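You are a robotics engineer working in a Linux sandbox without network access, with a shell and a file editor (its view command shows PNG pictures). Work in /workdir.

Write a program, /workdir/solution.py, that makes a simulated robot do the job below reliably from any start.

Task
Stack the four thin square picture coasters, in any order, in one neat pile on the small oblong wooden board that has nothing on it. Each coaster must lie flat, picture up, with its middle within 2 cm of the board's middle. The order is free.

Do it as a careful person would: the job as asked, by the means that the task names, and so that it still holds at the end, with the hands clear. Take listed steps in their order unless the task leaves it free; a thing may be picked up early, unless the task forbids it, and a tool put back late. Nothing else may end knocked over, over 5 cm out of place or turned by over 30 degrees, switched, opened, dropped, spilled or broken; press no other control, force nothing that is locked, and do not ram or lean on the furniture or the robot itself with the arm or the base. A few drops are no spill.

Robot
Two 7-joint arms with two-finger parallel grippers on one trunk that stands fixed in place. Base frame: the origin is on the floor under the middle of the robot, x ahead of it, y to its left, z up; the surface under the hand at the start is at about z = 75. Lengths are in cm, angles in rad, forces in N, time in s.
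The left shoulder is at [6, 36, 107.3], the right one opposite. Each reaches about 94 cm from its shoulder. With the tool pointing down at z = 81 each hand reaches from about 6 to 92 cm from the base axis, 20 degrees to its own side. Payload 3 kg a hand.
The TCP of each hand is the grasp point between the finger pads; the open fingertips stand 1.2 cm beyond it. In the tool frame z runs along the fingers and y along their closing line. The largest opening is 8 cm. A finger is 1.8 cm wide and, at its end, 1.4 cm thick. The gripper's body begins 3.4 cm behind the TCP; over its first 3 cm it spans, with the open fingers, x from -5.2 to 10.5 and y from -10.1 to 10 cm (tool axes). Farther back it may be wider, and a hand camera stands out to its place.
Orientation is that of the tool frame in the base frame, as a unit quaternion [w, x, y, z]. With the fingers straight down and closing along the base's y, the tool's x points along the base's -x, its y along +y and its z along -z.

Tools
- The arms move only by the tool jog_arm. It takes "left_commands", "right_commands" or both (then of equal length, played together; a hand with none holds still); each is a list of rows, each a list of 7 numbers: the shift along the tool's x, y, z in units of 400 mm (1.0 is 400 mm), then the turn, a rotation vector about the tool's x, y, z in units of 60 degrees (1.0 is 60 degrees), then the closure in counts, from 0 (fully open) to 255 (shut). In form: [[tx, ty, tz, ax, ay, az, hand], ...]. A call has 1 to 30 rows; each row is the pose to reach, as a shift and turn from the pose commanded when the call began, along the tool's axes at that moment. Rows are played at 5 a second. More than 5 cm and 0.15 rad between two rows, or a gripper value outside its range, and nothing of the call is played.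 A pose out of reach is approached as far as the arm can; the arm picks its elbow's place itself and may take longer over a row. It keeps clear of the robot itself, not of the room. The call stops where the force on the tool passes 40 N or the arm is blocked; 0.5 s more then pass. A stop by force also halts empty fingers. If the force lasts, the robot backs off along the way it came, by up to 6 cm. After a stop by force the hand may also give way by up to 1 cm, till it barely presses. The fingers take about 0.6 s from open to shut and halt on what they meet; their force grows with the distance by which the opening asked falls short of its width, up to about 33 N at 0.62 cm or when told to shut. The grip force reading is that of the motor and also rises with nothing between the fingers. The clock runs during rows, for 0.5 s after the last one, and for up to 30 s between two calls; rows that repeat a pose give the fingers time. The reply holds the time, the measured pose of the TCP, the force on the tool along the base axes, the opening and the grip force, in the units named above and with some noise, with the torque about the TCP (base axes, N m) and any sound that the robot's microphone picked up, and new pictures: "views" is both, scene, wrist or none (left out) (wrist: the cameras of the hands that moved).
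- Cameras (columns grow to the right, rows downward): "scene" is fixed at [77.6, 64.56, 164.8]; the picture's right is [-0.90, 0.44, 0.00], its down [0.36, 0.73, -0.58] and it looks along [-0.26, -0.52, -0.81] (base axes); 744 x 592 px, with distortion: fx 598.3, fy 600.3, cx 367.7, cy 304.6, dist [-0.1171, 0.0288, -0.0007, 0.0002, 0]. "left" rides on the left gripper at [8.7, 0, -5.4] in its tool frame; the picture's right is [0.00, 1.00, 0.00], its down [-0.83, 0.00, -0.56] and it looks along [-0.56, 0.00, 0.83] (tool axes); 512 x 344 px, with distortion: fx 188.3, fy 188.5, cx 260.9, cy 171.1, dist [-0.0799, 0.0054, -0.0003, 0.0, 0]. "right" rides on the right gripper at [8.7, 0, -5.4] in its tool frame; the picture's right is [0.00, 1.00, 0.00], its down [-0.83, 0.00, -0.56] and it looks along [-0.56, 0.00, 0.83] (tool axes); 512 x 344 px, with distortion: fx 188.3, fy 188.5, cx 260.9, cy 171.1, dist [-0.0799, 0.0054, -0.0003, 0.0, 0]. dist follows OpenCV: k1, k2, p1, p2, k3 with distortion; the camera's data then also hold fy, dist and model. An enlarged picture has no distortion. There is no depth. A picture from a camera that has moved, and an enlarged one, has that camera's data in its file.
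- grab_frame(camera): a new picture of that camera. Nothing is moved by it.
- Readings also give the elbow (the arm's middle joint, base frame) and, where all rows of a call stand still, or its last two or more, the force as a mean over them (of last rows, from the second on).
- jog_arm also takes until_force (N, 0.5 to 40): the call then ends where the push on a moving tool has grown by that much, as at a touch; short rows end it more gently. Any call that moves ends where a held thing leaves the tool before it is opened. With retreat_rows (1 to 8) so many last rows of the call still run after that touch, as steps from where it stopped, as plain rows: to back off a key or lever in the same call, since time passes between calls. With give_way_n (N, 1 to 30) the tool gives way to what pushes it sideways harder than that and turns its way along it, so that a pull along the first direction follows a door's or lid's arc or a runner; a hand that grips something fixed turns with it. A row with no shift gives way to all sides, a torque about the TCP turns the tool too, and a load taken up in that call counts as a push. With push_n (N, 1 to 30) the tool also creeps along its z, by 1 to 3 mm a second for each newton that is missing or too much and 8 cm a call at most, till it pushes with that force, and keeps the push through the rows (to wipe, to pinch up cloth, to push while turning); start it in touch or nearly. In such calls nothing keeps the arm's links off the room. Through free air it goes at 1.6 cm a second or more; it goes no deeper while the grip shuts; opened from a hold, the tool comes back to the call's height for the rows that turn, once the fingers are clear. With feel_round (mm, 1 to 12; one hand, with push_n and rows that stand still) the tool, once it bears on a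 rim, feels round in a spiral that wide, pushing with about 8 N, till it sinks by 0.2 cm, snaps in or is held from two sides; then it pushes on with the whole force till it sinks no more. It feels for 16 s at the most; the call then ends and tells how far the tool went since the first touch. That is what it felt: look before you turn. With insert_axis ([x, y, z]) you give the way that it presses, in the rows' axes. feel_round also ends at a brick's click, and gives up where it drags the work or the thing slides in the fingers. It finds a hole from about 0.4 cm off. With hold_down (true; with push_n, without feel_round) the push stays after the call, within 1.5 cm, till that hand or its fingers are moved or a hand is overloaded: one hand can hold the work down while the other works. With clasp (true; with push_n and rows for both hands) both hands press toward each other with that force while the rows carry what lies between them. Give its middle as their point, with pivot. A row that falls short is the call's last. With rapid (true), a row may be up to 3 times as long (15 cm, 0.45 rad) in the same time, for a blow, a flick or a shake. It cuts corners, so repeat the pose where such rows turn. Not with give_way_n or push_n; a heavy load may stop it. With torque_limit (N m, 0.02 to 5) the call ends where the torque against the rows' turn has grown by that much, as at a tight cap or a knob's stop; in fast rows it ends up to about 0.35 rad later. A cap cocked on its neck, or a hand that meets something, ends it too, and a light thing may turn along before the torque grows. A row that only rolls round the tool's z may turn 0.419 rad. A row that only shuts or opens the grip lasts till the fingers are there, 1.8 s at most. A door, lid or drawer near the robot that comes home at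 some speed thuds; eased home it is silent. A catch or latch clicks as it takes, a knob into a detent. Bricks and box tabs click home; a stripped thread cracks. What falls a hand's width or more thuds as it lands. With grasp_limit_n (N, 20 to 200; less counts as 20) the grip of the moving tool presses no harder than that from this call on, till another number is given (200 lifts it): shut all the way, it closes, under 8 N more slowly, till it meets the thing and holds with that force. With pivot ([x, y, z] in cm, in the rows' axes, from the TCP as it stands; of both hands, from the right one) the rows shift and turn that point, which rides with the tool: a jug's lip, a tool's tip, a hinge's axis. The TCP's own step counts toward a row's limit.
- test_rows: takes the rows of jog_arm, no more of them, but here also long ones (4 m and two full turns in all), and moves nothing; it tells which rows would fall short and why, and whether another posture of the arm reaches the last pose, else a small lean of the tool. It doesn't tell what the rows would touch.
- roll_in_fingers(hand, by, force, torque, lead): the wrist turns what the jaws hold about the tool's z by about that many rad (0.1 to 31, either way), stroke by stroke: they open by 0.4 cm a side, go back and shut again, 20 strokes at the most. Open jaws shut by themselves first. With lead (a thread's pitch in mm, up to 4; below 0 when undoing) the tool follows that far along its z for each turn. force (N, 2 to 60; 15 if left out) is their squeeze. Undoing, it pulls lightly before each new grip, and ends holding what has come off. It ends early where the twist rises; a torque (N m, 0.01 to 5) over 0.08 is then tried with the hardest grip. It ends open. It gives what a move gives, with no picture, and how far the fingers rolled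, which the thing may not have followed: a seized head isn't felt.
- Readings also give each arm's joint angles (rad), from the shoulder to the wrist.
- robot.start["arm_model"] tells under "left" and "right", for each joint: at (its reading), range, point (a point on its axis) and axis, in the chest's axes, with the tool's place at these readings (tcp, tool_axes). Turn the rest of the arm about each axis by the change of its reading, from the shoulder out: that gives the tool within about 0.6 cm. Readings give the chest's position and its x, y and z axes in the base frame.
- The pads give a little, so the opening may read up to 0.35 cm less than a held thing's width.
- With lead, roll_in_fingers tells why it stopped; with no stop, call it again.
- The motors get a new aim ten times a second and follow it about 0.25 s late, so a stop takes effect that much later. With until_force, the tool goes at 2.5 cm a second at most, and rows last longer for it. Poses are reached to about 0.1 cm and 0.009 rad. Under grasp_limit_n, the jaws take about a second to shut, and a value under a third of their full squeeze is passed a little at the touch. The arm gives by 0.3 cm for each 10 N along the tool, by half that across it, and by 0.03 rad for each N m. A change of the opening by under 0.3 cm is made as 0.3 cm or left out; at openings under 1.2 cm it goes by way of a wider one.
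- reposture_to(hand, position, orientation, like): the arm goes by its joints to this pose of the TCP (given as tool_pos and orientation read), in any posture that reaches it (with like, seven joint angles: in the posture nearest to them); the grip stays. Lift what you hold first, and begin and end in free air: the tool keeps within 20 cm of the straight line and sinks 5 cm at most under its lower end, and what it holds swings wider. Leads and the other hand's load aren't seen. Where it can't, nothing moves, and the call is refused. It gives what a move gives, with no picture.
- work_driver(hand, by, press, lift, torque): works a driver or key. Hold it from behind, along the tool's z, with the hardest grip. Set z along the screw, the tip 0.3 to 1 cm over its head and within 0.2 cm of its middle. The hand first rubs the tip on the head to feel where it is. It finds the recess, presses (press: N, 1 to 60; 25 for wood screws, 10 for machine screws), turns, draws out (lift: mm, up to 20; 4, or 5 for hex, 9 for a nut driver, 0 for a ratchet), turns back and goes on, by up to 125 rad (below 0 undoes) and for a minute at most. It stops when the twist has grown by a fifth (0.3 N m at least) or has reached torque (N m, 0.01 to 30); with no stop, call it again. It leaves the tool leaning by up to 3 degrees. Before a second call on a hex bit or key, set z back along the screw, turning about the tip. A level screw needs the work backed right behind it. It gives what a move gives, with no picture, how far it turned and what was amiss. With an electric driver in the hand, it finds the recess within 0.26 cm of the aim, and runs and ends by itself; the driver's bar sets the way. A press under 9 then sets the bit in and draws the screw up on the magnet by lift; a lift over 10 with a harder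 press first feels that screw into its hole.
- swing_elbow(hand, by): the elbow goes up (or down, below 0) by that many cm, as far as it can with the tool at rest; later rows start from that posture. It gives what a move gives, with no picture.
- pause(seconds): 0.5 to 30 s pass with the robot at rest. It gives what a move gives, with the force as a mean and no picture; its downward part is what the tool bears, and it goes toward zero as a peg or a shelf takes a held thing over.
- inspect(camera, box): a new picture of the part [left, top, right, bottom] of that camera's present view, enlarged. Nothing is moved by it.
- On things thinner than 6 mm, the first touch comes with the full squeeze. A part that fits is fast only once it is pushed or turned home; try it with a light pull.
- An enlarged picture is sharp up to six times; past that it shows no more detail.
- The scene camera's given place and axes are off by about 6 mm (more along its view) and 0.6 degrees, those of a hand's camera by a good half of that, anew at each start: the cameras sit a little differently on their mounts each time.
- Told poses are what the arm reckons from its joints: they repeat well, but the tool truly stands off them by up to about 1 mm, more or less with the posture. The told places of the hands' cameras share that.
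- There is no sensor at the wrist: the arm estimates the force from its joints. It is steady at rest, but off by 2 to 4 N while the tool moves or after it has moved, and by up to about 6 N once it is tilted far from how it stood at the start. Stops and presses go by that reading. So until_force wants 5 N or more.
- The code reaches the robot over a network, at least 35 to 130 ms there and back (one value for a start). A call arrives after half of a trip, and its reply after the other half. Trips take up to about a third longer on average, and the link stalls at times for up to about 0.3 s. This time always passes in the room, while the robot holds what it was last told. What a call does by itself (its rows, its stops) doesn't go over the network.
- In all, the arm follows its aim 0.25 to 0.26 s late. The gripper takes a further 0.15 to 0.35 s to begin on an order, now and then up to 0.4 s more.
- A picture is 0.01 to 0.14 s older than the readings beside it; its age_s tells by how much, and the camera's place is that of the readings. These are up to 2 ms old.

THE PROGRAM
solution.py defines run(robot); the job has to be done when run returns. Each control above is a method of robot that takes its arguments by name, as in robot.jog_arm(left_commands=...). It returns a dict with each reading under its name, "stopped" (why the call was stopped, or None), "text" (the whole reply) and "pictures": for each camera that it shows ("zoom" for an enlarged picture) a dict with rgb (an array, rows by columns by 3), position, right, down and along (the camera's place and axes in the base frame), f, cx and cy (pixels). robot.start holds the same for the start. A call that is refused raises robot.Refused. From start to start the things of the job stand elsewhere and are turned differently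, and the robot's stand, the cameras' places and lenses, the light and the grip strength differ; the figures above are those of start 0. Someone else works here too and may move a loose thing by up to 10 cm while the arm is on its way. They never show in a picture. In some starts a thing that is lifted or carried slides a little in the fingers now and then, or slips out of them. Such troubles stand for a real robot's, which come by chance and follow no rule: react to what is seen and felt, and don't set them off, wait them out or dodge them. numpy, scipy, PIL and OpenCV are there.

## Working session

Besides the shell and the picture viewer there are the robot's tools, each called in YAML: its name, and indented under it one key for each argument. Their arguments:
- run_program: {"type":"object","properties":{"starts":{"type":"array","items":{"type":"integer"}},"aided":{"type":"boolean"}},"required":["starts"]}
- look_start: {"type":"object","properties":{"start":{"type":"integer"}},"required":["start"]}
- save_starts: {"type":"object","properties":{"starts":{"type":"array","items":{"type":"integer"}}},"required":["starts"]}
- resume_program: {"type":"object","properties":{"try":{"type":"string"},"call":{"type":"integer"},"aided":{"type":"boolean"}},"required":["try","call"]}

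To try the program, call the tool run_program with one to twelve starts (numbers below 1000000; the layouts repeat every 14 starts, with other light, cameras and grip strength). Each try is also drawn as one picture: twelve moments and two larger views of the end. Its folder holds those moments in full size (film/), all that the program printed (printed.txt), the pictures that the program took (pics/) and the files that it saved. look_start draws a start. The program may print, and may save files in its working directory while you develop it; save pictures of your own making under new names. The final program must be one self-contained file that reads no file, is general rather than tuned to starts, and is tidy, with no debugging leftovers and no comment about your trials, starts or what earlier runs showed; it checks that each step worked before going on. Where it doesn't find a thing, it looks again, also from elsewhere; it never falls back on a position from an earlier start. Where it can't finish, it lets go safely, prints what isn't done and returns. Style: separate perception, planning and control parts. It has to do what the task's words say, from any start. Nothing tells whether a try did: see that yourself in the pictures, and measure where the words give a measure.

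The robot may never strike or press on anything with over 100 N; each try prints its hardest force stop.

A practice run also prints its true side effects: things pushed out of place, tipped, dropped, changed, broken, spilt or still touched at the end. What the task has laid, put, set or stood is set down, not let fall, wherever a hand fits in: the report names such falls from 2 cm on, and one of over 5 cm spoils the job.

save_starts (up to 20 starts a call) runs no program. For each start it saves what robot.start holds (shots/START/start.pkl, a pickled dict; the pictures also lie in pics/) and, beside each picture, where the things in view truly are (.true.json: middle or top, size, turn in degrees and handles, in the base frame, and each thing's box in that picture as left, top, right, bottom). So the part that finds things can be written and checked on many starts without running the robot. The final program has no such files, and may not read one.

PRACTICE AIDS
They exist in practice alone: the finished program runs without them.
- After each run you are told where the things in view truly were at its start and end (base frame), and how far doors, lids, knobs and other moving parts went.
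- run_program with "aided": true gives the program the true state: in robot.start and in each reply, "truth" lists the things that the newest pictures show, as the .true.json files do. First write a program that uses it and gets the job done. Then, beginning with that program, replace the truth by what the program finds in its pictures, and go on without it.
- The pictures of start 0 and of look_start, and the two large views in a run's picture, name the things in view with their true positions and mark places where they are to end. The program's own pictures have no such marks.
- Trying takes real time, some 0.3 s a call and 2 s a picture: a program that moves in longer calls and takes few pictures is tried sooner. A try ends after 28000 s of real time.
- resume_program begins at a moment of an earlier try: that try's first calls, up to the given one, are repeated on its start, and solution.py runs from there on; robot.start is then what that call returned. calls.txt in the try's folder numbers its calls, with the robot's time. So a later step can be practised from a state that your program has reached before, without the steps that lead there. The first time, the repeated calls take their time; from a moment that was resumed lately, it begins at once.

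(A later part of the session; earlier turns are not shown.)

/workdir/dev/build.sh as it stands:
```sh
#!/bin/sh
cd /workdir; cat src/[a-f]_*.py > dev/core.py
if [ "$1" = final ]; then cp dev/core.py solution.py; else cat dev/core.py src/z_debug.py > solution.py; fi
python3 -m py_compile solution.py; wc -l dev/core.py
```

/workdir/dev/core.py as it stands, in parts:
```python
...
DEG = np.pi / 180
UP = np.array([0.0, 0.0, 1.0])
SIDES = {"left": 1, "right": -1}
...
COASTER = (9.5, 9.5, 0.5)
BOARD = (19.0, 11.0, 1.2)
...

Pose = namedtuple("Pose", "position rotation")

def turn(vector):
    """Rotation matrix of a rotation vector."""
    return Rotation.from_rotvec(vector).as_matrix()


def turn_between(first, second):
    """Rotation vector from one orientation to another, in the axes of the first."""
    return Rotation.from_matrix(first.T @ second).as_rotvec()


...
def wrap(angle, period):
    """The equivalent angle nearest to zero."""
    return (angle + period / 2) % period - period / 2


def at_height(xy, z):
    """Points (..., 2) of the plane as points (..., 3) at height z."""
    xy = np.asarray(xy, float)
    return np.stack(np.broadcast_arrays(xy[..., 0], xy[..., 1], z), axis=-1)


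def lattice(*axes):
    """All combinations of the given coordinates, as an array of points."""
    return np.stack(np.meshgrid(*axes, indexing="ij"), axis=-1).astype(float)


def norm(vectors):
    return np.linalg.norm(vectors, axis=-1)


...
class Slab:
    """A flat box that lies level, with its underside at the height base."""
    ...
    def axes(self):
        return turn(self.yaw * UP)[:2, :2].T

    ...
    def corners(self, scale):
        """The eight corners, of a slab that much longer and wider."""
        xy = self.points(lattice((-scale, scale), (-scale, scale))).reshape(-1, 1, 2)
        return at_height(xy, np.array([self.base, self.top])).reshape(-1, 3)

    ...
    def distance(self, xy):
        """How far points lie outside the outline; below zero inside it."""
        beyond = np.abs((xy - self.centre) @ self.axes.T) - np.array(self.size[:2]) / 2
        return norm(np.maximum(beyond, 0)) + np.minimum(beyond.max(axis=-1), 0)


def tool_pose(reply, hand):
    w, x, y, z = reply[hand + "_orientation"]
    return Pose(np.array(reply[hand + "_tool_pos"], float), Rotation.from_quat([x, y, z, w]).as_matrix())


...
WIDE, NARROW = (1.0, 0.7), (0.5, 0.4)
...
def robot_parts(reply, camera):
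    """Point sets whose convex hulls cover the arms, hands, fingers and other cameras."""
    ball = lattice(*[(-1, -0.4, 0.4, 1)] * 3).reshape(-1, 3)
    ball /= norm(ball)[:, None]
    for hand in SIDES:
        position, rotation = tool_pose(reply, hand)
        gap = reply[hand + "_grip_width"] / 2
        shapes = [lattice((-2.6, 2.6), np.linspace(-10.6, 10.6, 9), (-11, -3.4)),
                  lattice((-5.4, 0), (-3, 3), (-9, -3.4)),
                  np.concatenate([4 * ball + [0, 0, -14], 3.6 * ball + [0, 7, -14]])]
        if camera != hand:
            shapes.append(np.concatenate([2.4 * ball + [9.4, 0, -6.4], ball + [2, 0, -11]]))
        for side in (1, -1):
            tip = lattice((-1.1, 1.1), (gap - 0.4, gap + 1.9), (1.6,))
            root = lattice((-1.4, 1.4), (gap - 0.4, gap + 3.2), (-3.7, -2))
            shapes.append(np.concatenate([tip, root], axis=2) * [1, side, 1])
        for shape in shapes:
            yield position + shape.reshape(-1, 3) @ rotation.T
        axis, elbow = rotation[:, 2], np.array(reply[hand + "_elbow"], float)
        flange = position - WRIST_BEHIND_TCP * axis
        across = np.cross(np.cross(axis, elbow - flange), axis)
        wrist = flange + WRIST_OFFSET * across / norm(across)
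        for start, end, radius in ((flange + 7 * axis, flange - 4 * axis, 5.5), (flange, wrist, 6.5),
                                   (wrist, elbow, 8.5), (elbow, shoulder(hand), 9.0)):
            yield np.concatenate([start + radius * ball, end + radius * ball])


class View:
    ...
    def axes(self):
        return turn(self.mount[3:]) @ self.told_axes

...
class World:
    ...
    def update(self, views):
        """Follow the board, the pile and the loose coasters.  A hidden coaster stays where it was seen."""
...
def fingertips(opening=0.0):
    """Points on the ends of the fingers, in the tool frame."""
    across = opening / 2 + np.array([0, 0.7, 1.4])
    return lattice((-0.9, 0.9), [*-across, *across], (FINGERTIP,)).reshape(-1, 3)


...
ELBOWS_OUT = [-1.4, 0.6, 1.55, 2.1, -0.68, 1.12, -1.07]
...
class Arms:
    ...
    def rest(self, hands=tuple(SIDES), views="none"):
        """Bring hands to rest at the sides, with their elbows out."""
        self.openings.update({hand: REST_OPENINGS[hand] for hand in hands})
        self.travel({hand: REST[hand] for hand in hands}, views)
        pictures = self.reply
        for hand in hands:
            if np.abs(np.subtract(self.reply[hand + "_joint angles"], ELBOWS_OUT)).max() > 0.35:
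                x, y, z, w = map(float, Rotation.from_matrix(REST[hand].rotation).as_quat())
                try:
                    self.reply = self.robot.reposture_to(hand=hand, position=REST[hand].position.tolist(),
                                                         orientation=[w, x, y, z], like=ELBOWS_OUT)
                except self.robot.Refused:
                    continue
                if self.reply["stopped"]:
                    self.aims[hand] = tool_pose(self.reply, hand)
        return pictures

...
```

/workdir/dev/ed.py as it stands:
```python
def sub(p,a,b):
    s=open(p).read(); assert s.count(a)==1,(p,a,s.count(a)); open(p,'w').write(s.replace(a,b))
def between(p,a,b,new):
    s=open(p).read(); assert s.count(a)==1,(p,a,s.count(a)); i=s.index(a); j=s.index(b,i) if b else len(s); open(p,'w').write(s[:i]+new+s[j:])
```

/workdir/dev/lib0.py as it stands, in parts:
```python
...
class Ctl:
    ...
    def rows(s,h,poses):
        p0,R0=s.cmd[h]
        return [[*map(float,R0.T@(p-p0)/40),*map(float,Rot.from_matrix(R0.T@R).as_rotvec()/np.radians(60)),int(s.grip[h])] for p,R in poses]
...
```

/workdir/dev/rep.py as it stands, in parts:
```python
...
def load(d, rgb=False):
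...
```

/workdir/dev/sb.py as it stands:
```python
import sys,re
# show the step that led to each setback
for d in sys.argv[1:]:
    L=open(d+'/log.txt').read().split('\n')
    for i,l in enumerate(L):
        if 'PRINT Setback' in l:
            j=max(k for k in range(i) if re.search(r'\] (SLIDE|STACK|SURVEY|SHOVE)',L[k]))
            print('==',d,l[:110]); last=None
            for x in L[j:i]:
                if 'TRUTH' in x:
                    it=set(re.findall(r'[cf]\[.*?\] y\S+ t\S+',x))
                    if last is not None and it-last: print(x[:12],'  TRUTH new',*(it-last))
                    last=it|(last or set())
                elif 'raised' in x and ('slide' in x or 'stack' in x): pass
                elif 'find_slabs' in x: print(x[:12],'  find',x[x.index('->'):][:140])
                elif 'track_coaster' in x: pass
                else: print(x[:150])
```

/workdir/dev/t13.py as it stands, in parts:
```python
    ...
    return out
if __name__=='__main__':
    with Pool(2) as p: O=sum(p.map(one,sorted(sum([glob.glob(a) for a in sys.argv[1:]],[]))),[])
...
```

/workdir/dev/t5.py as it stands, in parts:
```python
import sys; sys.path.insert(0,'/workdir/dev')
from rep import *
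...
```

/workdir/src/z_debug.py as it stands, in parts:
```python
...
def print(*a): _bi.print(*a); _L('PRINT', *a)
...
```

View /workdir/my/m.png

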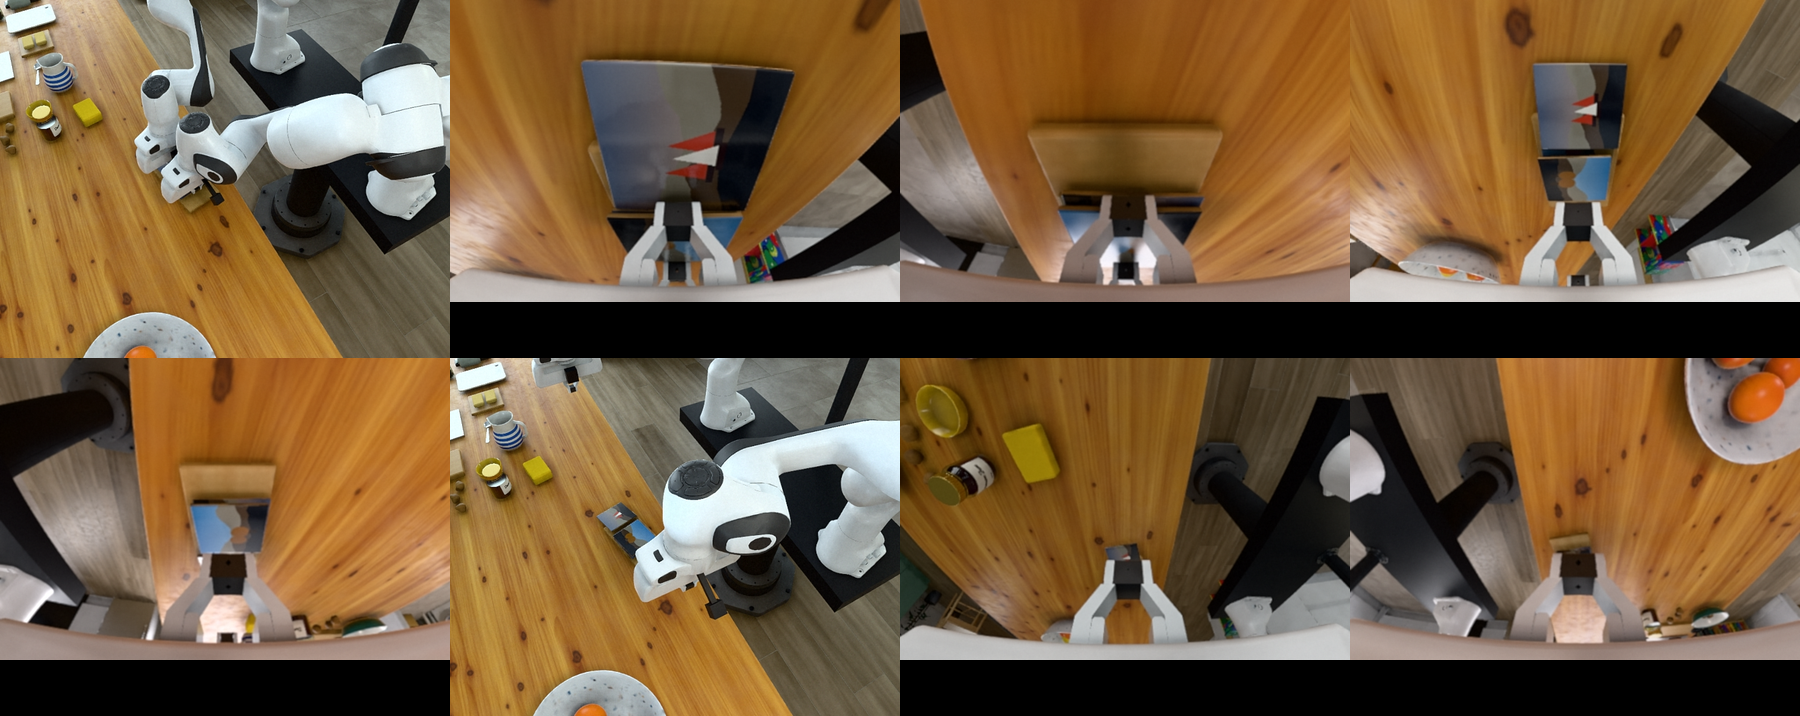

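run_program:
  starts: [88,76,82,92,75,79,77,71]
  aided: true

```text
start 88: the program crashed; ended at 28 s after 6 calls; force stops 0; side effects: none; picture: runs/016_start88/film.png
truly, at the start (base frame, cm): coaster middle [45.4, -10.9, 75.2], turned -1.0 degrees; fruit board middle [79.6, -6.6, 75.6], turned -169.0 degrees; coaster middle [40.8, 27.0, 75.2], turned -98.0 degrees; coaster middle [60.9, -26.0, 75.2], turned -177.0 degrees; coaster middle [46.4, 1.6, 75.2], turned -100.0 degrees; lid middle [77.0, -39.0, 84.9], turned -100.0 degrees; table sponge middle [63.5, -42.0, 76.7]; damson jam jar middle [77.0, -39.0, 80.1], turned -100.0 degrees; shell dish middle [79.0, -51.0, 76.5], turned 90.0 degrees; walnut middle [91.2, -37.6, 76.3], turned -17.0 degrees; walnut middle [92.6, -43.0, 76.3], turned -67.0 degrees; orange middle [73.3, 42.1, 79.2], turned 134.0 degrees; cream jug middle [67.6, -62.2, 81.0], turned 150.0 degrees; apple middle [67.2, 49.5, 78.9], turned 132.0 degrees; walnut middle [90.3, -48.0, 76.3], turned -117.0 degrees; speckled bowl middle [73.2, 47.5, 79.1], turned 90.0 degrees
truly, at the end (base frame, cm): coaster middle [45.4, -10.9, 75.2], turned -1.0 degrees; fruit board middle [79.6, -6.6, 75.6], turned -169.0 degrees; coaster middle [40.8, 27.0, 75.2], turned -98.0 degrees; coaster middle [60.9, -26.0, 75.2], turned -177.0 degrees; coaster middle [46.4, 1.6, 75.2], turned -100.0 degrees; lid middle [77.0, -39.0, 84.9], turned -100.0 degrees; table sponge middle [63.5, -42.0, 76.7]; orange middle [73.3, 42.1, 79.2], turned 134.0 degrees; apple middle [67.2, 49.5, 78.9], turned 132.0 degrees; damson jam jar middle [77.0, -39.0, 80.1], turned -100.0 degrees; speckled bowl middle [73.2, 47.5, 79.1], turned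 90.0 degrees; clementine middle [77.9, 47.0, 78.2], turned 129.0 degrees; lemon middle [77.8, 53.6, 78.5], turned 124.0 degrees; cream jug middle [67.6, -62.2, 81.0], turned 150.0 degrees; shell dish middle [79.0, -51.0, 76.5], turned 90.0 degrees; walnut middle [91.2, -37.6, 76.3], turned -17.0 degrees
Traceback (most recent call last):
  File "solution.py", line 1357, in run
    try: _run(_Robot(robot))
         ~~~~^^^^^^^^^^^^^^^
  File "solution.py", line 1301, in run
    Job(robot).run()
    ~~~~~~~~~~~~~~^^
  File "solution.py", line 1283, in run
    self.survey()
    ~~~~~~~~~~~^^
  File "solution.py", line 1323, in g
    try: r = fn(*a, **k)
             ~~^^^^^^^^^
  File "solution.py", line 1145, in survey
    world.calibrate(views)
    ~~~~~~~~~~~~~~~^^^^^^^
  File "solution.py", line 494, in calibrate
    rise = calibrate(views, [mark for mark in marks if has_right_colours(views, mark)], self.mounts)
  File "solution.py", line 1326, in g
    if not before: _L(' ', name, args, '->', _f(r), after(a[0]) if after else '')
                                             ~~^^^
  File "solution.py", line 1313, in _f
    if isinstance(x, (Tongs, Arms, dict)) or callable(x) or x in ([] if isinstance(x, (np.ndarray, Pose)) else [WIDE, NARROW]) or getattr(x, 'shape', 0) == (2, 2): return ''
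                                                            ^^^^^^^^^^^^^^^^^^^^^^^^^^^^^^^^^^^^^^^^^^^^^^^^^^^^^^^^^^^^^^^^^^
ValueError: The truth value of an array with more than one element is ambiguous. Use a.any() or a.all()

start 76: the program crashed; ended at 27 s after 6 calls; force stops 0; side effects: none; picture: runs/016_start76/film.png
truly, at the start (base frame, cm): coaster middle [46.8, -29.7, 75.2], turned -28.0 degrees; fruit board middle [51.9, 1.9, 75.6], turned 178.0 degrees; coaster middle [51.8, 40.8, 75.2], turned 166.0 degrees; coaster middle [63.4, -41.2, 75.2], turned -100.0 degrees; coaster middle [88.0, 20.3, 75.2], turned 135.0 degrees; table sponge middle [73.5, -42.0, 76.7]; lid middle [87.0, -39.0, 84.9], turned -100.0 degrees; damson jam jar middle [87.0, -39.0, 80.1], turned -100.0 degrees; cream jug middle [77.6, -62.2, 81.0], turned 150.0 degrees; apple middle [77.2, 49.5, 78.9], turned 132.0 degrees
truly, at the end (base frame, cm): coaster middle [46.8, -29.7, 75.2], turned -28.0 degrees; fruit board middle [51.9, 1.9, 75.6], turned 178.0 degrees; coaster middle [51.8, 40.8, 75.2], turned 166.0 degrees; coaster middle [63.4, -41.2, 75.2], turned -100.0 degrees; coaster middle [88.0, 20.3, 75.2], turned 135.0 degrees; table sponge middle [73.5, -42.0, 76.7]; apple middle [77.2, 49.5, 78.9], turned 132.0 degrees; lid middle [87.0, -39.0, 84.9], turned -100.0 degrees; orange middle [83.3, 42.1, 79.2], turned 134.0 degrees; speckled bowl middle [83.2, 47.5, 79.1], turned 90.0 degrees; damson jam jar middle [87.0, -39.0, 80.1], turned -100.0 degrees; clementine middle [87.9, 47.0, 78.2], turned 129.0 degrees; cream jug middle [77.6, -62.2, 81.0], turned 150.0 degrees; lemon middle [87.8, 53.6, 78.5], turned 124.0 degrees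; shell dish middle [89.0, -51.0, 76.5], turned 90.0 degrees
Traceback (most recent call last):
  File "solution.py", line 1357, in run
    try: _run(_Robot(robot))
         ~~~~^^^^^^^^^^^^^^^
  File "solution.py", line 1301, in run
    Job(robot).run()
    ~~~~~~~~~~~~~~^^
  File "solution.py", line 1283, in run
    self.survey()
    ~~~~~~~~~~~^^
  File "solution.py", line 1323, in g
    try: r = fn(*a, **k)
             ~~^^^^^^^^^
  File "solution.py", line 1145, in survey
    world.calibrate(views)
    ~~~~~~~~~~~~~~~^^^^^^^
  File "solution.py", line 494, in calibrate
    rise = calibrate(views, [mark for mark in marks if has_right_colours(views, mark)], self.mounts)
  File "solution.py", line 1326, in g
    if not before: _L(' ', name, args, '->', _f(r), after(a[0]) if after else '')
                                             ~~^^^
  File "solution.py", line 1313, in _f
    if isinstance(x, (Tongs, Arms, dict)) or callable(x) or x in ([] if isinstance(x, (np.ndarray, Pose)) else [WIDE, NARROW]) or getattr(x, 'shape', 0) == (2, 2): return ''
                                                            ^^^^^^^^^^^^^^^^^^^^^^^^^^^^^^^^^^^^^^^^^^^^^^^^^^^^^^^^^^^^^^^^^^
ValueError: The truth value of an array with more than one element is ambiguous. Use a.any() or a.all()

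start 82: the program crashed; ended at 27 s after 6 calls; force stops 0; side effects: none; picture: runs/016_start82/film.png
truly, at the start (base frame, cm): coaster middle [50.5, -32.3, 75.2], turned 107.0 degrees; fruit board middle [65.9, -0.3, 75.6], turned -7.0 degrees; coaster middle [46.3, 17.8, 75.2], turned -106.0 degrees; coaster middle [60.2, -17.1, 75.2], turned 79.0 degrees; coaster middle [66.4, 20.2, 75.2], turned -39.0 degrees; table sponge middle [73.5, -37.0, 76.7]; lid middle [87.0, -34.0, 84.9], turned -100.0 degrees; damson jam jar middle [87.0, -34.0, 80.1], turned -100.0 degrees; orange middle [83.3, 47.1, 79.2], turned 134.0 degrees; apple middle [77.2, 54.5, 78.9], turned 132.0 degrees; cream jug middle [77.6, -57.2, 81.0], turned 150.0 degrees; speckled bowl middle [83.2, 52.5, 79.1], turned 90.0 degrees; shell dish middle [89.0, -46.0, 76.5], turned 90.0 degrees; clementine middle [87.9, 52.0, 78.2], turned 129.0 degrees
truly, at the end (base frame, cm): coaster middle [50.5, -32.3, 75.2], turned 107.0 degrees; fruit board middle [65.9, -0.3, 75.6], turned -7.0 degrees; coaster middle [46.3, 17.8, 75.2], turned -106.0 degrees; coaster middle [60.2, -17.1, 75.2], turned 79.0 degrees; coaster middle [66.4, 20.2, 75.2], turned -39.0 degrees; table sponge middle [73.5, -37.0, 76.7]; lid middle [87.0, -34.0, 84.9], turned -100.0 degrees; apple middle [77.2, 54.5, 78.9], turned 132.0 degrees; orange middle [83.3, 47.1, 79.2], turned 134.0 degrees; cream jug middle [77.6, -57.2, 81.0], turned 150.0 degrees; damson jam jar middle [87.0, -34.0, 80.1], turned -100.0 degrees; speckled bowl middle [83.2, 52.5, 79.1], turned 90.0 degrees; clementine middle [87.9, 52.0, 78.2], turned 129.0 degrees; shell dish middle [89.0, -46.0, 76.5], turned 90.0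 degrees; lemon middle [87.8, 58.6, 78.5], turned 124.0 degrees
Traceback (most recent call last):
  File "solution.py", line 1357, in run
    try: _run(_Robot(robot))
         ~~~~^^^^^^^^^^^^^^^
  File "solution.py", line 1301, in run
    Job(robot).run()
    ~~~~~~~~~~~~~~^^
  File "solution.py", line 1283, in run
    self.survey()
    ~~~~~~~~~~~^^
  File "solution.py", line 1323, in g
    try: r = fn(*a, **k)
             ~~^^^^^^^^^
  File "solution.py", line 1145, in survey
    world.calibrate(views)
    ~~~~~~~~~~~~~~~^^^^^^^
  File "solution.py", line 494, in calibrate
    rise = calibrate(views, [mark for mark in marks if has_right_colours(views, mark)], self.mounts)
  File "solution.py", line 1326, in g
    if not before: _L(' ', name, args, '->', _f(r), after(a[0]) if after else '')
                                             ~~^^^
  File "solution.py", line 1313, in _f
    if isinstance(x, (Tongs, Arms, dict)) or callable(x) or x in ([] if isinstance(x, (np.ndarray, Pose)) else [WIDE, NARROW]) or getattr(x, 'shape', 0) == (2, 2): return ''
                                                            ^^^^^^^^^^^^^^^^^^^^^^^^^^^^^^^^^^^^^^^^^^^^^^^^^^^^^^^^^^^^^^^^^^
ValueError: The truth value of an array with more than one element is ambiguous. Use a.any() or a.all()

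start 92: the program crashed; ended at 26 s after 6 calls; force stops 0; side effects: none; picture: runs/016_start92/film.png
truly, at the start (base frame, cm): coaster middle [41.8, -41.6, 75.2], turned -70.0 degrees; fruit board middle [83.8, 3.8, 75.6], turned 143.0 degrees; coaster middle [45.4, 38.4, 75.2], turned -139.0 degrees; coaster middle [66.7, -14.7, 75.2], turned -22.0 degrees; coaster middle [47.9, 22.6, 75.2], turned 142.0 degrees; table sponge middle [68.5, -37.0, 76.7]; orange middle [78.4, 47.1, 79.2], turned 134.0 degrees; lid middle [82.0, -34.0, 84.9], turned -100.0 degrees; damson jam jar middle [82.0, -34.0, 80.1], turned -100.0 degrees; apple middle [72.2, 54.4, 78.9], turned 132.0 degrees; speckled bowl middle [78.2, 52.5, 79.1], turned 90.0 degrees; clementine middle [82.9, 51.9, 78.2], turned 129.0 degrees
truly, at the end (base frame, cm): coaster middle [41.8, -41.6, 75.2], turned -70.0 degrees; fruit board middle [83.8, 3.8, 75.6], turned 143.0 degrees; coaster middle [45.4, 38.4, 75.2], turned -139.0 degrees; coaster middle [66.7, -14.7, 75.2], turned -22.0 degrees; coaster middle [47.9, 22.6, 75.2], turned 142.0 degrees; table sponge middle [68.5, -37.0, 76.7]; lid middle [82.0, -34.0, 84.9], turned -100.0 degrees; orange middle [78.4, 47.1, 79.2], turned 134.0 degrees; apple middle [72.2, 54.4, 78.9], turned 132.0 degrees; damson jam jar middle [82.0, -34.0, 80.1], turned -100.0 degrees; cream jug middle [72.6, -57.2, 81.0], turned 150.0 degrees; speckled bowl middle [78.2, 52.5, 79.1], turned 90.0 degrees; clementine middle [82.9, 51.9, 78.2], turned 129.0 degrees; shell dish middle [84.0, -46.0, 76.5], turned 90.0 degrees; lemon middle [82.8, 58.6, 78.5], turned 124.0 degrees; walnut middle [95.3, -43.0, 76.3], turned -117.0 degrees
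Traceback (most recent call last):
  File "solution.py", line 1357, in run
    try: _run(_Robot(robot))
         ~~~~^^^^^^^^^^^^^^^
  File "solution.py", line 1301, in run
    Job(robot).run()
    ~~~~~~~~~~~~~~^^
  File "solution.py", line 1283, in run
    self.survey()
    ~~~~~~~~~~~^^
  File "solution.py", line 1323, in g
    try: r = fn(*a, **k)
             ~~^^^^^^^^^
  File "solution.py", line 1145, in survey
    world.calibrate(views)
    ~~~~~~~~~~~~~~~^^^^^^^
  File "solution.py", line 494, in calibrate
    rise = calibrate(views, [mark for mark in marks if has_right_colours(views, mark)], self.mounts)
  File "solution.py", line 1326, in g
    if not before: _L(' ', name, args, '->', _f(r), after(a[0]) if after else '')
                                             ~~^^^
  File "solution.py", line 1313, in _f
    if isinstance(x, (Tongs, Arms, dict)) or callable(x) or x in ([] if isinstance(x, (np.ndarray, Pose)) else [WIDE, NARROW]) or getattr(x, 'shape', 0) == (2, 2): return ''
                                                            ^^^^^^^^^^^^^^^^^^^^^^^^^^^^^^^^^^^^^^^^^^^^^^^^^^^^^^^^^^^^^^^^^^
ValueError: The truth value of an array with more than one element is ambiguous. Use a.any() or a.all()

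start 75: the program crashed; ended at 26 s after 6 calls; force stops 0; side effects: none; picture: runs/016_start75/film.png
truly, at the start (base frame, cm): coaster middle [63.4, -27.3, 75.2], turned 159.0 degrees; fruit board middle [59.4, -1.4, 75.6], turned 16.0 degrees; coaster middle [52.3, 18.4, 75.2], turned -8.0 degrees; coaster middle [86.8, -17.6, 75.2], turned 77.0 degrees; coaster middle [87.4, 6.3, 75.2], turned 118.0 degrees; table sponge middle [78.5, -32.0, 76.7]
truly, at the end (base frame, cm): coaster middle [63.4, -27.3, 75.2], turned 159.0 degrees; fruit board middle [59.4, -1.4, 75.6], turned 16.0 degrees; coaster middle [52.3, 18.4, 75.2], turned -8.0 degrees; coaster middle [86.8, -17.6, 75.2], turned 77.0 degrees; coaster middle [87.4, 6.3, 75.2], turned 118.0 degrees; table sponge middle [78.5, -32.0, 76.7]; cream jug middle [82.6, -52.2, 81.0], turned 150.0 degrees; lid middle [92.0, -29.0, 84.9], turned -100.0 degrees; orange middle [88.4, 52.1, 79.2], turned 134.0 degrees; damson jam jar middle [92.0, -29.0, 80.1], turned -100.0 degrees; speckled bowl middle [88.2, 57.5, 79.1], turned 90.0 degrees; shell dish middle [94.0, -41.0, 76.5], turned 90.0 degrees
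Traceback (most recent call last):
  File "solution.py", line 1357, in run
    try: _run(_Robot(robot))
         ~~~~^^^^^^^^^^^^^^^
  File "solution.py", line 1301, in run
    Job(robot).run()
    ~~~~~~~~~~~~~~^^
  File "solution.py", line 1283, in run
    self.survey()
    ~~~~~~~~~~~^^
  File "solution.py", line 1323, in g
    try: r = fn(*a, **k)
             ~~^^^^^^^^^
  File "solution.py", line 1145, in survey
    world.calibrate(views)
    ~~~~~~~~~~~~~~~^^^^^^^
  File "solution.py", line 494, in calibrate
    rise = calibrate(views, [mark for mark in marks if has_right_colours(views, mark)], self.mounts)
  File "solution.py", line 1326, in g
    if not before: _L(' ', name, args, '->', _f(r), after(a[0]) if after else '')
                                             ~~^^^
  File "solution.py", line 1313, in _f
    if isinstance(x, (Tongs, Arms, dict)) or callable(x) or x in ([] if isinstance(x, (np.ndarray, Pose)) else [WIDE, NARROW]) or getattr(x, 'shape', 0) == (2, 2): return ''
                                                            ^^^^^^^^^^^^^^^^^^^^^^^^^^^^^^^^^^^^^^^^^^^^^^^^^^^^^^^^^^^^^^^^^^
ValueError: The truth value of an array with more than one element is ambiguous. Use a.any() or a.all()

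start 79: the program crashed; ended at 26 s after 6 calls; force stops 0; side effects: none; picture: runs/016_start79/film.png
truly, at the start (base frame, cm): coaster middle [83.6, -28.1, 75.2], turned -79.0 degrees; fruit board middle [84.9, 0.3, 75.6], turned 15.0 degrees; coaster middle [48.2, 22.3, 75.2], turned -31.0 degrees; coaster middle [60.7, -43.5, 75.2], turned 29.0 degrees; coaster middle [64.1, -1.7, 75.2], turned 6.0 degrees; table sponge middle [73.5, -42.0, 76.7]; lid middle [87.0, -39.0, 84.9], turned -100.0 degrees; damson jam jar middle [87.0, -39.0, 80.1], turned -100.0 degrees
truly, at the end (base frame, cm): coaster middle [83.6, -28.1, 75.2], turned -79.0 degrees; fruit board middle [84.9, 0.3, 75.6], turned 15.0 degrees; coaster middle [48.2, 22.3, 75.2], turned -31.0 degrees; coaster middle [60.7, -43.5, 75.2], turned 29.0 degrees; coaster middle [64.1, -1.7, 75.2], turned 6.0 degrees; table sponge middle [73.5, -42.0, 76.7]; apple middle [77.2, 49.5, 78.9], turned 132.0 degrees; lid middle [87.0, -39.0, 84.9], turned -100.0 degrees; orange middle [83.3, 42.1, 79.2], turned 134.0 degrees; speckled bowl middle [83.2, 47.5, 79.1], turned 90.0 degrees; damson jam jar middle [87.0, -39.0, 80.1], turned -100.0 degrees; clementine middle [87.9, 47.0, 78.2], turned 129.0 degrees; cream jug middle [77.6, -62.2, 81.0], turned 150.0 degrees; lemon middle [87.8, 53.6, 78.5], turned 124.0 degrees; shell dish middle [89.0, -51.0, 76.5], turned 90.0 degrees
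Traceback (most recent call last):
  File "solution.py", line 1357, in run
    try: _run(_Robot(robot))
         ~~~~^^^^^^^^^^^^^^^
  File "solution.py", line 1301, in run
    Job(robot).run()
    ~~~~~~~~~~~~~~^^
  File "solution.py", line 1283, in run
    self.survey()
    ~~~~~~~~~~~^^
  File "solution.py", line 1323, in g
    try: r = fn(*a, **k)
             ~~^^^^^^^^^
  File "solution.py", line 1145, in survey
    world.calibrate(views)
    ~~~~~~~~~~~~~~~^^^^^^^
  File "solution.py", line 494, in calibrate
    rise = calibrate(views, [mark for mark in marks if has_right_colours(views, mark)], self.mounts)
  File "solution.py", line 1326, in g
    if not before: _L(' ', name, args, '->', _f(r), after(a[0]) if after else '')
                                             ~~^^^
  File "solution.py", line 1313, in _f
    if isinstance(x, (Tongs, Arms, dict)) or callable(x) or x in ([] if isinstance(x, (np.ndarray, Pose)) else [WIDE, NARROW]) or getattr(x, 'shape', 0) == (2, 2): return ''
                                                            ^^^^^^^^^^^^^^^^^^^^^^^^^^^^^^^^^^^^^^^^^^^^^^^^^^^^^^^^^^^^^^^^^^
ValueError: The truth value of an array with more than one element is ambiguous. Use a.any() or a.all()

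start 77: the program crashed; ended at 27 s after 6 calls; force stops 0; side effects: none; picture: runs/016_start77/film.png
truly, at the start (base frame, cm): coaster middle [56.4, -13.0, 75.2], turned 3.0 degrees; fruit board middle [73.6, -3.1, 75.6], turned 3.0 degrees; coaster middle [60.3, 17.8, 75.2], turned -59.0 degrees; coaster middle [77.5, -17.1, 75.2], turned -171.0 degrees; coaster middle [83.1, 26.0, 75.2], turned -36.0 degrees; table sponge middle [78.5, -37.0, 76.7]; apple middle [82.2, 54.4, 78.9], turned 132.0 degrees; orange middle [88.4, 47.1, 79.2], turned 134.0 degrees; lid middle [92.0, -34.0, 84.9], turned -100.0 degrees; speckled bowl middle [88.2, 52.5, 79.1], turned 90.0 degrees
truly, at the end (base frame, cm): coaster middle [56.4, -13.0, 75.2], turned 3.0 degrees; fruit board middle [73.6, -3.1, 75.6], turned 3.0 degrees; coaster middle [60.3, 17.8, 75.2], turned -59.0 degrees; coaster middle [77.5, -17.1, 75.2], turned -171.0 degrees; coaster middle [83.1, 26.0, 75.2], turned -36.0 degrees; table sponge middle [78.5, -37.0, 76.7]; lid middle [92.0, -34.0, 84.9], turned -100.0 degrees; apple middle [82.2, 54.4, 78.9], turned 132.0 degrees; orange middle [88.4, 47.1, 79.2], turned 134.0 degrees; cream jug middle [82.6, -57.2, 81.0], turned 150.0 degrees; damson jam jar middle [92.0, -34.0, 80.1], turned -100.0 degrees; speckled bowl middle [88.2, 52.5, 79.1], turned 90.0 degrees; clementine middle [92.9, 51.9, 78.2], turned 129.0 degrees; shell dish middle [94.0, -46.0, 76.5], turned 90.0 degrees
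Traceback (most recent call last):
  File "solution.py", line 1357, in run
    try: _run(_Robot(robot))
         ~~~~^^^^^^^^^^^^^^^
  File "solution.py", line 1301, in run
    Job(robot).run()
    ~~~~~~~~~~~~~~^^
  File "solution.py", line 1283, in run
    self.survey()
    ~~~~~~~~~~~^^
  File "solution.py", line 1323, in g
    try: r = fn(*a, **k)
             ~~^^^^^^^^^
  File "solution.py", line 1145, in survey
    world.calibrate(views)
    ~~~~~~~~~~~~~~~^^^^^^^
  File "solution.py", line 494, in calibrate
    rise = calibrate(views, [mark for mark in marks if has_right_colours(views, mark)], self.mounts)
  File "solution.py", line 1326, in g
    if not before: _L(' ', name, args, '->', _f(r), after(a[0]) if after else '')
                                             ~~^^^
  File "solution.py", line 1313, in _f
    if isinstance(x, (Tongs, Arms, dict)) or callable(x) or x in ([] if isinstance(x, (np.ndarray, Pose)) else [WIDE, NARROW]) or getattr(x, 'shape', 0) == (2, 2): return ''
                                                            ^^^^^^^^^^^^^^^^^^^^^^^^^^^^^^^^^^^^^^^^^^^^^^^^^^^^^^^^^^^^^^^^^^
ValueError: The truth value of an array with more than one element is ambiguous. Use a.any() or a.all()

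start 71: the program crashed; ended at 26 s after 6 calls; force stops 0; side effects: none; picture: runs/016_start71/film.png
truly, at the start (base frame, cm): coaster middle [48.0, -16.4, 75.2], turned 69.0 degrees; fruit board middle [82.4, -5.8, 75.6], turned -11.0 degrees; coaster middle [56.1, 20.5, 75.2], turned 168.0 degrees; coaster middle [80.2, -24.7, 75.2], turned -20.0 degrees; coaster middle [53.9, -1.4, 75.2], turned 85.0 degrees; table sponge middle [68.5, -47.0, 76.7]; orange middle [78.4, 37.1, 79.2], turned 134.0 degrees; apple middle [72.2, 44.4, 78.9], turned 132.0 degrees; lid middle [82.0, -44.0, 84.9], turned -100.0 degrees; speckled bowl middle [78.2, 42.5, 79.1], turned 90.0 degrees; damson jam jar middle [82.0, -44.0, 80.1], turned -100.0 degrees; clementine middle [82.9, 41.9, 78.2], turned 129.0 degrees
truly, at the end (base frame, cm): coaster middle [48.0, -16.4, 75.2], turned 69.0 degrees; fruit board middle [82.4, -5.8, 75.6], turned -11.0 degrees; coaster middle [56.1, 20.5, 75.2], turned 168.0 degrees; coaster middle [80.2, -24.7, 75.2], turned -20.0 degrees; coaster middle [53.9, -1.4, 75.2], turned 85.0 degrees; apple middle [72.2, 44.4, 78.9], turned 132.0 degrees; lid middle [82.0, -44.0, 84.9], turned -100.0 degrees; table sponge middle [68.5, -47.0, 76.7]; orange middle [78.4, 37.1, 79.2], turned 134.0 degrees; speckled bowl middle [78.2, 42.5, 79.1], turned 90.0 degrees; damson jam jar middle [82.0, -44.0, 80.1], turned -100.0 degrees; clementine middle [82.9, 41.9, 78.2], turned 129.0 degrees; lemon middle [82.8, 48.6, 78.5], turned 124.0 degrees; cream jug middle [72.6, -67.2, 81.0], turned 150.0 degrees; shell dish middle [84.0, -56.0, 76.5], turned 90.0 degrees
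Traceback (most recent call last):
  File "solution.py", line 1357, in run
    try: _run(_Robot(robot))
         ~~~~^^^^^^^^^^^^^^^
  File "solution.py", line 1301, in run
    Job(robot).run()
    ~~~~~~~~~~~~~~^^
  File "solution.py", line 1283, in run
    self.survey()
    ~~~~~~~~~~~^^
  File "solution.py", line 1323, in g
    try: r = fn(*a, **k)
             ~~^^^^^^^^^
  File "solution.py", line 1145, in survey
    world.calibrate(views)
    ~~~~~~~~~~~~~~~^^^^^^^
  File "solution.py", line 494, in calibrate
    rise = calibrate(views, [mark for mark in marks if has_right_colours(views, mark)], self.mounts)
  File "solution.py", line 1326, in g
    if not before: _L(' ', name, args, '->', _f(r), after(a[0]) if after else '')
                                             ~~^^^
  File "solution.py", line 1313, in _f
    if isinstance(x, (Tongs, Arms, dict)) or callable(x) or x in ([] if isinstance(x, (np.ndarray, Pose)) else [WIDE, NARROW]) or getattr(x, 'shape', 0) == (2, 2): return ''
                                                            ^^^^^^^^^^^^^^^^^^^^^^^^^^^^^^^^^^^^^^^^^^^^^^^^^^^^^^^^^^^^^^^^^^
ValueError: The truth value of an array with more than one element is ambiguous. Use a.any() or a.all()
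```

```bash
cd /workdir; python3 dev/sb.py runs/016_start*; grep -h -e feel_table -e calibrate runs/016_start*/log.txt | sed 's/Pose.*->/->/; s/views.*->/->/' | paste - -
```

```text
    world.calibrate(views)	  File "solution.py", line 494, in calibrate
    rise = calibrate(views, [mark for mark in marks if has_right_colours(views, mark)], self.mounts)	    world.calibrate(views)
  File "solution.py", line 494, in calibrate	    rise = calibrate(views, [mark for mark in marks if has_right_colours(views, mark)], self.mounts)
    world.calibrate(views)	  File "solution.py", line 494, in calibrate
    rise = calibrate(views, [mark for mark in marks if has_right_colours(views, mark)], self.mounts)	    world.calibrate(views)
  File "solution.py", line 494, in calibrate	    rise = calibrate(views, [mark for mark in marks if has_right_colours(views, mark)], self.mounts)
    world.calibrate(views)	  File "solution.py", line 494, in calibrate
    rise = calibrate(views, [mark for mark in marks if has_right_colours(views, mark)], self.mounts)	    world.calibrate(views)
  File "solution.py", line 494, in calibrate	    rise = calibrate(views, [mark for mark in marks if has_right_colours(views, mark)], self.mounts)
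    world.calibrate(views)	  File "solution.py", line 494, in calibrate
    rise = calibrate(views, [mark for mark in marks if has_right_colours(views, mark)], self.mounts)	    world.calibrate(views)
  File "solution.py", line 494, in calibrate	    rise = calibrate(views, [mark for mark in marks if has_right_colours(views, mark)], self.mounts)
```

```bash
cd /workdir && python3 - <<'E'
import sys; sys.path.insert(0,'dev')
from ed import *
between('src/z_debug.py',"    if isinstance(x, (Tongs, Arms, dict))","    if isinstance(x, Stroke)","    if isinstance(x, (Tongs, Arms, dict, Pose)) or callable(x) or x is WIDE or x is NARROW or getattr(x, 'shape', 0) == (2, 2): return ''\n")
E
sh dev/build.sh
cat > dev/sim.py <<'E'
"""Crude kinematic stand-in for the robot, to exercise the program's branches."""
import sys,os,pickle,runpy,tempfile,io,contextlib,traceback; sys.path.insert(0,'/workdir/dev')
from core import *
np.set_printoptions(precision=1,suppress=True,linewidth=200)
S0=pickle.load(open('/workdir/shots/0/start.pkl','rb'))
def rays(p):
    h,w=p['rgb'].shape[:2]; K=np.array([[p['f'],0,p['cx']],[0,p['fy'],p['cy']],[0,0,1]])
    u=cv2.undistortPointsIter(lattice(range(h),range(w))[...,::-1].reshape(-1,1,2).copy(),K,np.array(p['dist'],float),None,None,(3,60,1e-6)).reshape(h,w,2)
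    return at_height(u,1).astype(np.float32)
RAYS={c:rays(p) for c,p in S0['pictures'].items()}
class Sim:
    class Refused(Exception): pass
    def __init__(s,board,coasters,event=None,z=75.):
        s.z=z; s.board=Slab(BOARD,np.array(board[:2],float),board[2]*DEG,z); s.cs=[Slab(COASTER,np.array(c[:2],float),c[2]*DEG,z) for c in coasters]
        s.aim={h:tool_pose(S0,h) for h in SIDES}; s.pos=dict(s.aim); s.open=dict.fromkeys(SIDES,8.); s.held=None; s.n=0; s.event=event; s.lifts=0
        s.start=s.reply(['scene',*SIDES])
    def render(s,c):
        p=dict(S0['pictures'][c]); A=np.array([p[k] for k in('right','down','along')]); o=np.array(p['position'])
        if c!='scene':
            p0,R0=tool_pose(S0,c); q,R=s.pos[c]; A=A@R0@R.T; o=q+R@R0.T@(o-p0)
        d=RAYS[c]@A.astype(np.float32); dz=np.minimum(d[...,2:],-1e-3); k=d[...,:2]/dz; hit=lambda z:o[:2]+k*(z-o[2])
        xy=hit(s.z); im=np.where(((xy[...,0]>36)&(xy[...,0]<130))[...,None],[175,115,40],[110,105,100]).astype(np.uint8)
        for b in sorted([s.board]+s.cs,key=lambda b:b.top):
            near=np.abs(hit(b.top)-b.centre).max(-1)<16; kk=k[near]; col=im[near]
            for z in np.linspace(b.base,b.top,5):
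                xy=o[:2]+kk*(z-o[2]); m=b.distance(xy)<0
                col[m]=[150,115,70] if z<b.top else [190,155,100] if b is s.board else [70,110,170]
            if b is not s.board: col[m&(((xy-b.centre)@b.axes.T)@[1,.2]>2)]=[20,25,50]
            im[near]=col
        return dict(p,rgb=im,position=o,right=A[0],down=A[1],along=A[2])
    def reply(s,cams=()):
        r={'stopped':None,'text':'','clock':s.n,'pictures':{c:s.render(c) for c in cams}}
        for h in SIDES:
            x,y,z,w=Rotation.from_matrix(s.pos[h].rotation).as_quat()
            r.update({h+'_tool_pos':s.pos[h].position,h+'_orientation':[w,x,y,z],h+'_grip_width':s.open[h],h+'_elbow':[15,60*SIDES[h],130],h+'_joint angles':ELBOWS_OUT})
        return r
    def tips(s,h): return s.aim[h].position+fingertips(s.open[h])@s.aim[h].rotation.T
    def settle(s,c):
        c.base=max([s.z]+[b.top for b in [s.board]+s.cs if b is not c and b.distance(c.centre)<0 and b.top<c.base+.3])
        while c.base==s.z and s.board.distance(c.corners(1)[:,:2]).min()<.2 or c.base==s.z and c.distance(s.board.corners(1)[:,:2]).min()<.2: c.centre=c.centre+.3*(c.centre-s.board.centre)/norm(c.centre-s.board.centre)
    def drop(s): c,s.held=s.held,None; s.settle(c)
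    def move_board(s,d):
        for b in [s.board]+[c for c in s.cs if c.base>s.z and c is not s.held]: b.centre=b.centre+d
    def test_rows(s,**k): return dict(text='ok',stopped=None)
    def jog_arm(s,views='none',**k):
        a0=dict(s.aim); rows={h[:-9]:np.array(v) for h,v in k.items()}; s.n+=1
        for h,v in rows.items():
            assert 1<=len(v)<=30 and norm(np.diff(np.r_[[[0,0,0]],v[:,:3]],axis=0)).max()*40<=5,'rows too long'
        for i in range(len(v)):
            old={h:s.tips(h) for h in SIDES}
            for h,v in rows.items():
                new=Pose(a0[h].position+a0[h].rotation@v[i,:3]*40,a0[h].rotation@turn(v[i,3:6]*60*DEG)); assert norm(turn_between(s.aim[h].rotation,new.rotation))<.15
                s.aim[h]=new; s.open[h]=8*(1-v[i,6]/255)
            s.pos=dict(s.aim); T={h:s.tips(h) for h in SIDES}; d=s.aim['left'].position-s.aim['right'].position; u=d/norm(d)
            gap=(T['left']@u).min()-(T['right']@u).max(); mid=(T['left'].mean(0)+T['right'].mean(0))/2; low=T['left'][:,2].min(); yaw=np.arctan2(-u[0],u[1])
            if s.held and gap>9.5: s.drop()
            if not s.held and gap<9.5:
                for c in s.cs:
                    if norm(c.centre-mid[:2])<4 and c.base<low<c.top: s.held=c; s.lifts+=1; s.rel=((c.centre-mid[:2])@[u[1],-u[0]],c.base-low,c.yaw-wrap(c.yaw-yaw,np.pi/2)-yaw)
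            if s.held:
                c=s.held; c.centre=mid[:2]+s.rel[0]*np.array([u[1],-u[0]]); c.base=low+s.rel[1]; c.yaw=yaw+s.rel[2]
                s.pos={h:Pose(p+SIDES[h]*u*(9.5-gap)/2,R) for h,(p,R) in s.aim.items()}
            else:
                for h in rows:
                    z=T[h][:,2].min(); L=T[h][:,2]<z+.2; step=(T[h]-old[h]).mean(0)[:2]; floor=s.z
                    for c in [s.board]+s.cs:
                        if z<c.top and c.distance(T[h][L,:2]).min()<0:
                            if s.open[h]>1 and old[h][:,2].min()<c.top and norm(step)>1e-4: c.centre=c.centre+step*1.001
                            elif s.open[h]<1 or c.distance(T[h][L,:2]).min()<-.9: floor=max(floor,c.top); c.centre=c.centre+.9*step
                    s.pos[h]=Pose(s.aim[h].position+max(floor-z,0)*UP,s.aim[h].rotation)
            if s.event and s.event(s): s.event=None
        return s.reply({'none':[],'wrist':list(rows),'both':['scene',*rows]}[views])
def near(s,k,d): return s.held and s.lifts==k and norm(s.held.centre-s.board.centre)<d
def laid(s,k): return not s.held and s.lifts==k
def top(s): return max(s.cs,key=lambda c:c.base)
def shove(c,d): c.centre=c.centre+d
def slip(s,d): s.rel=(s.rel[0]+d,*s.rel[1:])
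def late(s,d): c=top(s); s.move_board(d); shove(c,-np.array(d)); s.settle(c)
B=(66,0,-7); C=[(50.5,-32,107),(46,18,-106),(60,-17,79),(66,20,-39)]
CASES={'plain':{},
 'high':dict(z=75.5),'low':dict(z=74.7),
 'board':dict(event=lambda s:near(s,2,9) and [s.move_board([5,-4])]),
 'boardfar':dict(board=(84,3,143),event=lambda s:near(s,1,9) and [s.move_board([8,0])]),
 'droptable':dict(event=lambda s:near(s,2,14) and s.held.base>77 and [s.drop()]),
 'droppile':dict(event=lambda s:near(s,3,3.5) and [s.drop()]),
 'dropmiddle':dict(event=lambda s:near(s,4,.5) and [s.drop()]),
 'dropfirst':dict(event=lambda s:near(s,1,3.5) and [s.drop()]),
 'slide':dict(event=lambda s:near(s,2,8) and [slip(s,2.5)]),
 'late':dict(event=lambda s:laid(s,2) and [late(s,[3,0])]),
 'latefirst':dict(event=lambda s:laid(s,1) and [late(s,[-6,1])]),
 'lateoff':dict(event=lambda s:laid(s,4) and [late(s,[0,9])]),
 'three':dict(coasters=C[:3]),'noboard':dict(board=(200,0,0)),
 'nothing':dict(board=(200,0,0),coasters=[])}
def one(name):
    d='/tmp/sim_'+name; os.makedirs(d,exist_ok=True); os.chdir(d); s=Sim(**{**dict(board=B,coasters=C),**CASES[name]}); o=io.StringIO()
    with contextlib.redirect_stdout(o):
        try: runpy.run_path('/workdir/solution.py')['run'](s)
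        except Exception: print('CRASH',traceback.format_exc()[-700:])
    ok=len(s.cs)==4 and all(norm(c.centre-s.board.centre)<2 for c in s.cs) and not s.held
    return '%s: %s calls %d%s | %s'%(name,'OK' if ok else 'NOT DONE',s.n,' (event unused)'*bool(s.event),o.getvalue().replace('Setback','SB').replace('\n',' | ')[-900:])
if __name__=='__main__':
    from multiprocessing import Pool
    with Pool(2) as p:
        for r in p.imap(one,sys.argv[1:] or CASES): print(r,flush=True)
E
export OMP_NUM_THREADS=1; time python3 dev/sim.py
```

```text
1301 dev/core.py
plain: OK calls 51 | 4 of 4 coasters are stacked on the board. | 
high: OK calls 50 | 4 of 4 coasters are stacked on the board. | 
low: NOT DONE calls 204 |  seen where it is expected | SB: a coaster is not seen where it is expected | SB: a coaster is not seen where it is expected | SB: a coaster is not seen where it is expected | SB: a coaster is not seen where it is expected | SB: a coaster is not seen where it is expected | SB: a coaster is not seen where it is expected | SB: a coaster is not seen where it is expected | SB: a coaster is not seen where it is expected | SB: a coaster is not seen where it is expected | SB: a coaster is not seen where it is expected | SB: a coaster is not seen where it is expected | SB: a coaster is not seen where it is expected | SB: a coaster is not seen where it is expected | SB: a coaster is not seen where it is expected | SB: a coaster is not seen where it is expected | SB: a coaster is not seen where it is expected | 3 of 4 coasters are stacked on the board. | Not done: the coaster at x = 52, y = 16. | 
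board: OK calls 53 | 4 of 4 coasters are stacked on the board. | 
boardfar: NOT DONE calls 30 | SB: the board is not seen where it was | 0 of 4 coasters are stacked on the board. | Not done: the board is out of reach. | Not done: the coaster at x = 60, y = -17. | Not done: the coaster at x = 51, y = -32. | Not done: the coaster at x = 66, y = 20. | Not done: the coaster at x = 46, y = 18. | 
droptable: OK calls 58 | SB: there is nothing between the hands | 4 of 4 coasters are stacked on the board. | 
droppile: OK calls 105 | SB: there is nothing between the hands | SB: the coaster is not seen on the middle of the board | SB: a fingertip stands on something | SB: a fingertip stands on something | SB: a fingertip stands on something | SB: a fingertip stands on something | 3 of 4 coasters are stacked on the board. | Not done: 1 not found. | 
dropmiddle: OK calls 81 | SB: there is nothing between the hands | 3 of 4 coasters are stacked on the board. | Not done: 1 not found. | 
dropfirst: OK calls 58 | SB: there is nothing between the hands | 4 of 4 coasters are stacked on the board. | 
slide: NOT DONE calls 51 | 4 of 4 coasters are stacked on the board. | 
late: OK calls 59 | SB: the coaster is not seen on the middle of the board | 4 of 4 coasters are stacked on the board. | 
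latefirst: OK calls 58 | SB: the coaster is not seen on the middle of the board | 4 of 4 coasters are stacked on the board. | 
lateoff: NOT DONE calls 51 | SB: the coaster is not seen on the middle of the board | 4 of 4 coasters are stacked on the board. | 
three: NOT DONE calls 79 | 3 of 4 coasters are stacked on the board. | Not done: 1 not found. | 
noboard: NOT DONE calls 49 | 0 of 4 coasters are stacked on the board. | Not done: the board is not found. | Not done: the coaster at x = 60, y = -17. | Not done: the coaster at x = 50, y = -32. | Not done: the coaster at x = 66, y = 20. | Not done: the coaster at x = 46, y = 18. | 
nothing: NOT DONE calls 49 | 0 of 4 coasters are stacked on the board. | Not done: the board is not found. | Not done: 4 not found. | 
real	5m4.044s
user	9m35.120s
sys	0m7.661s
```

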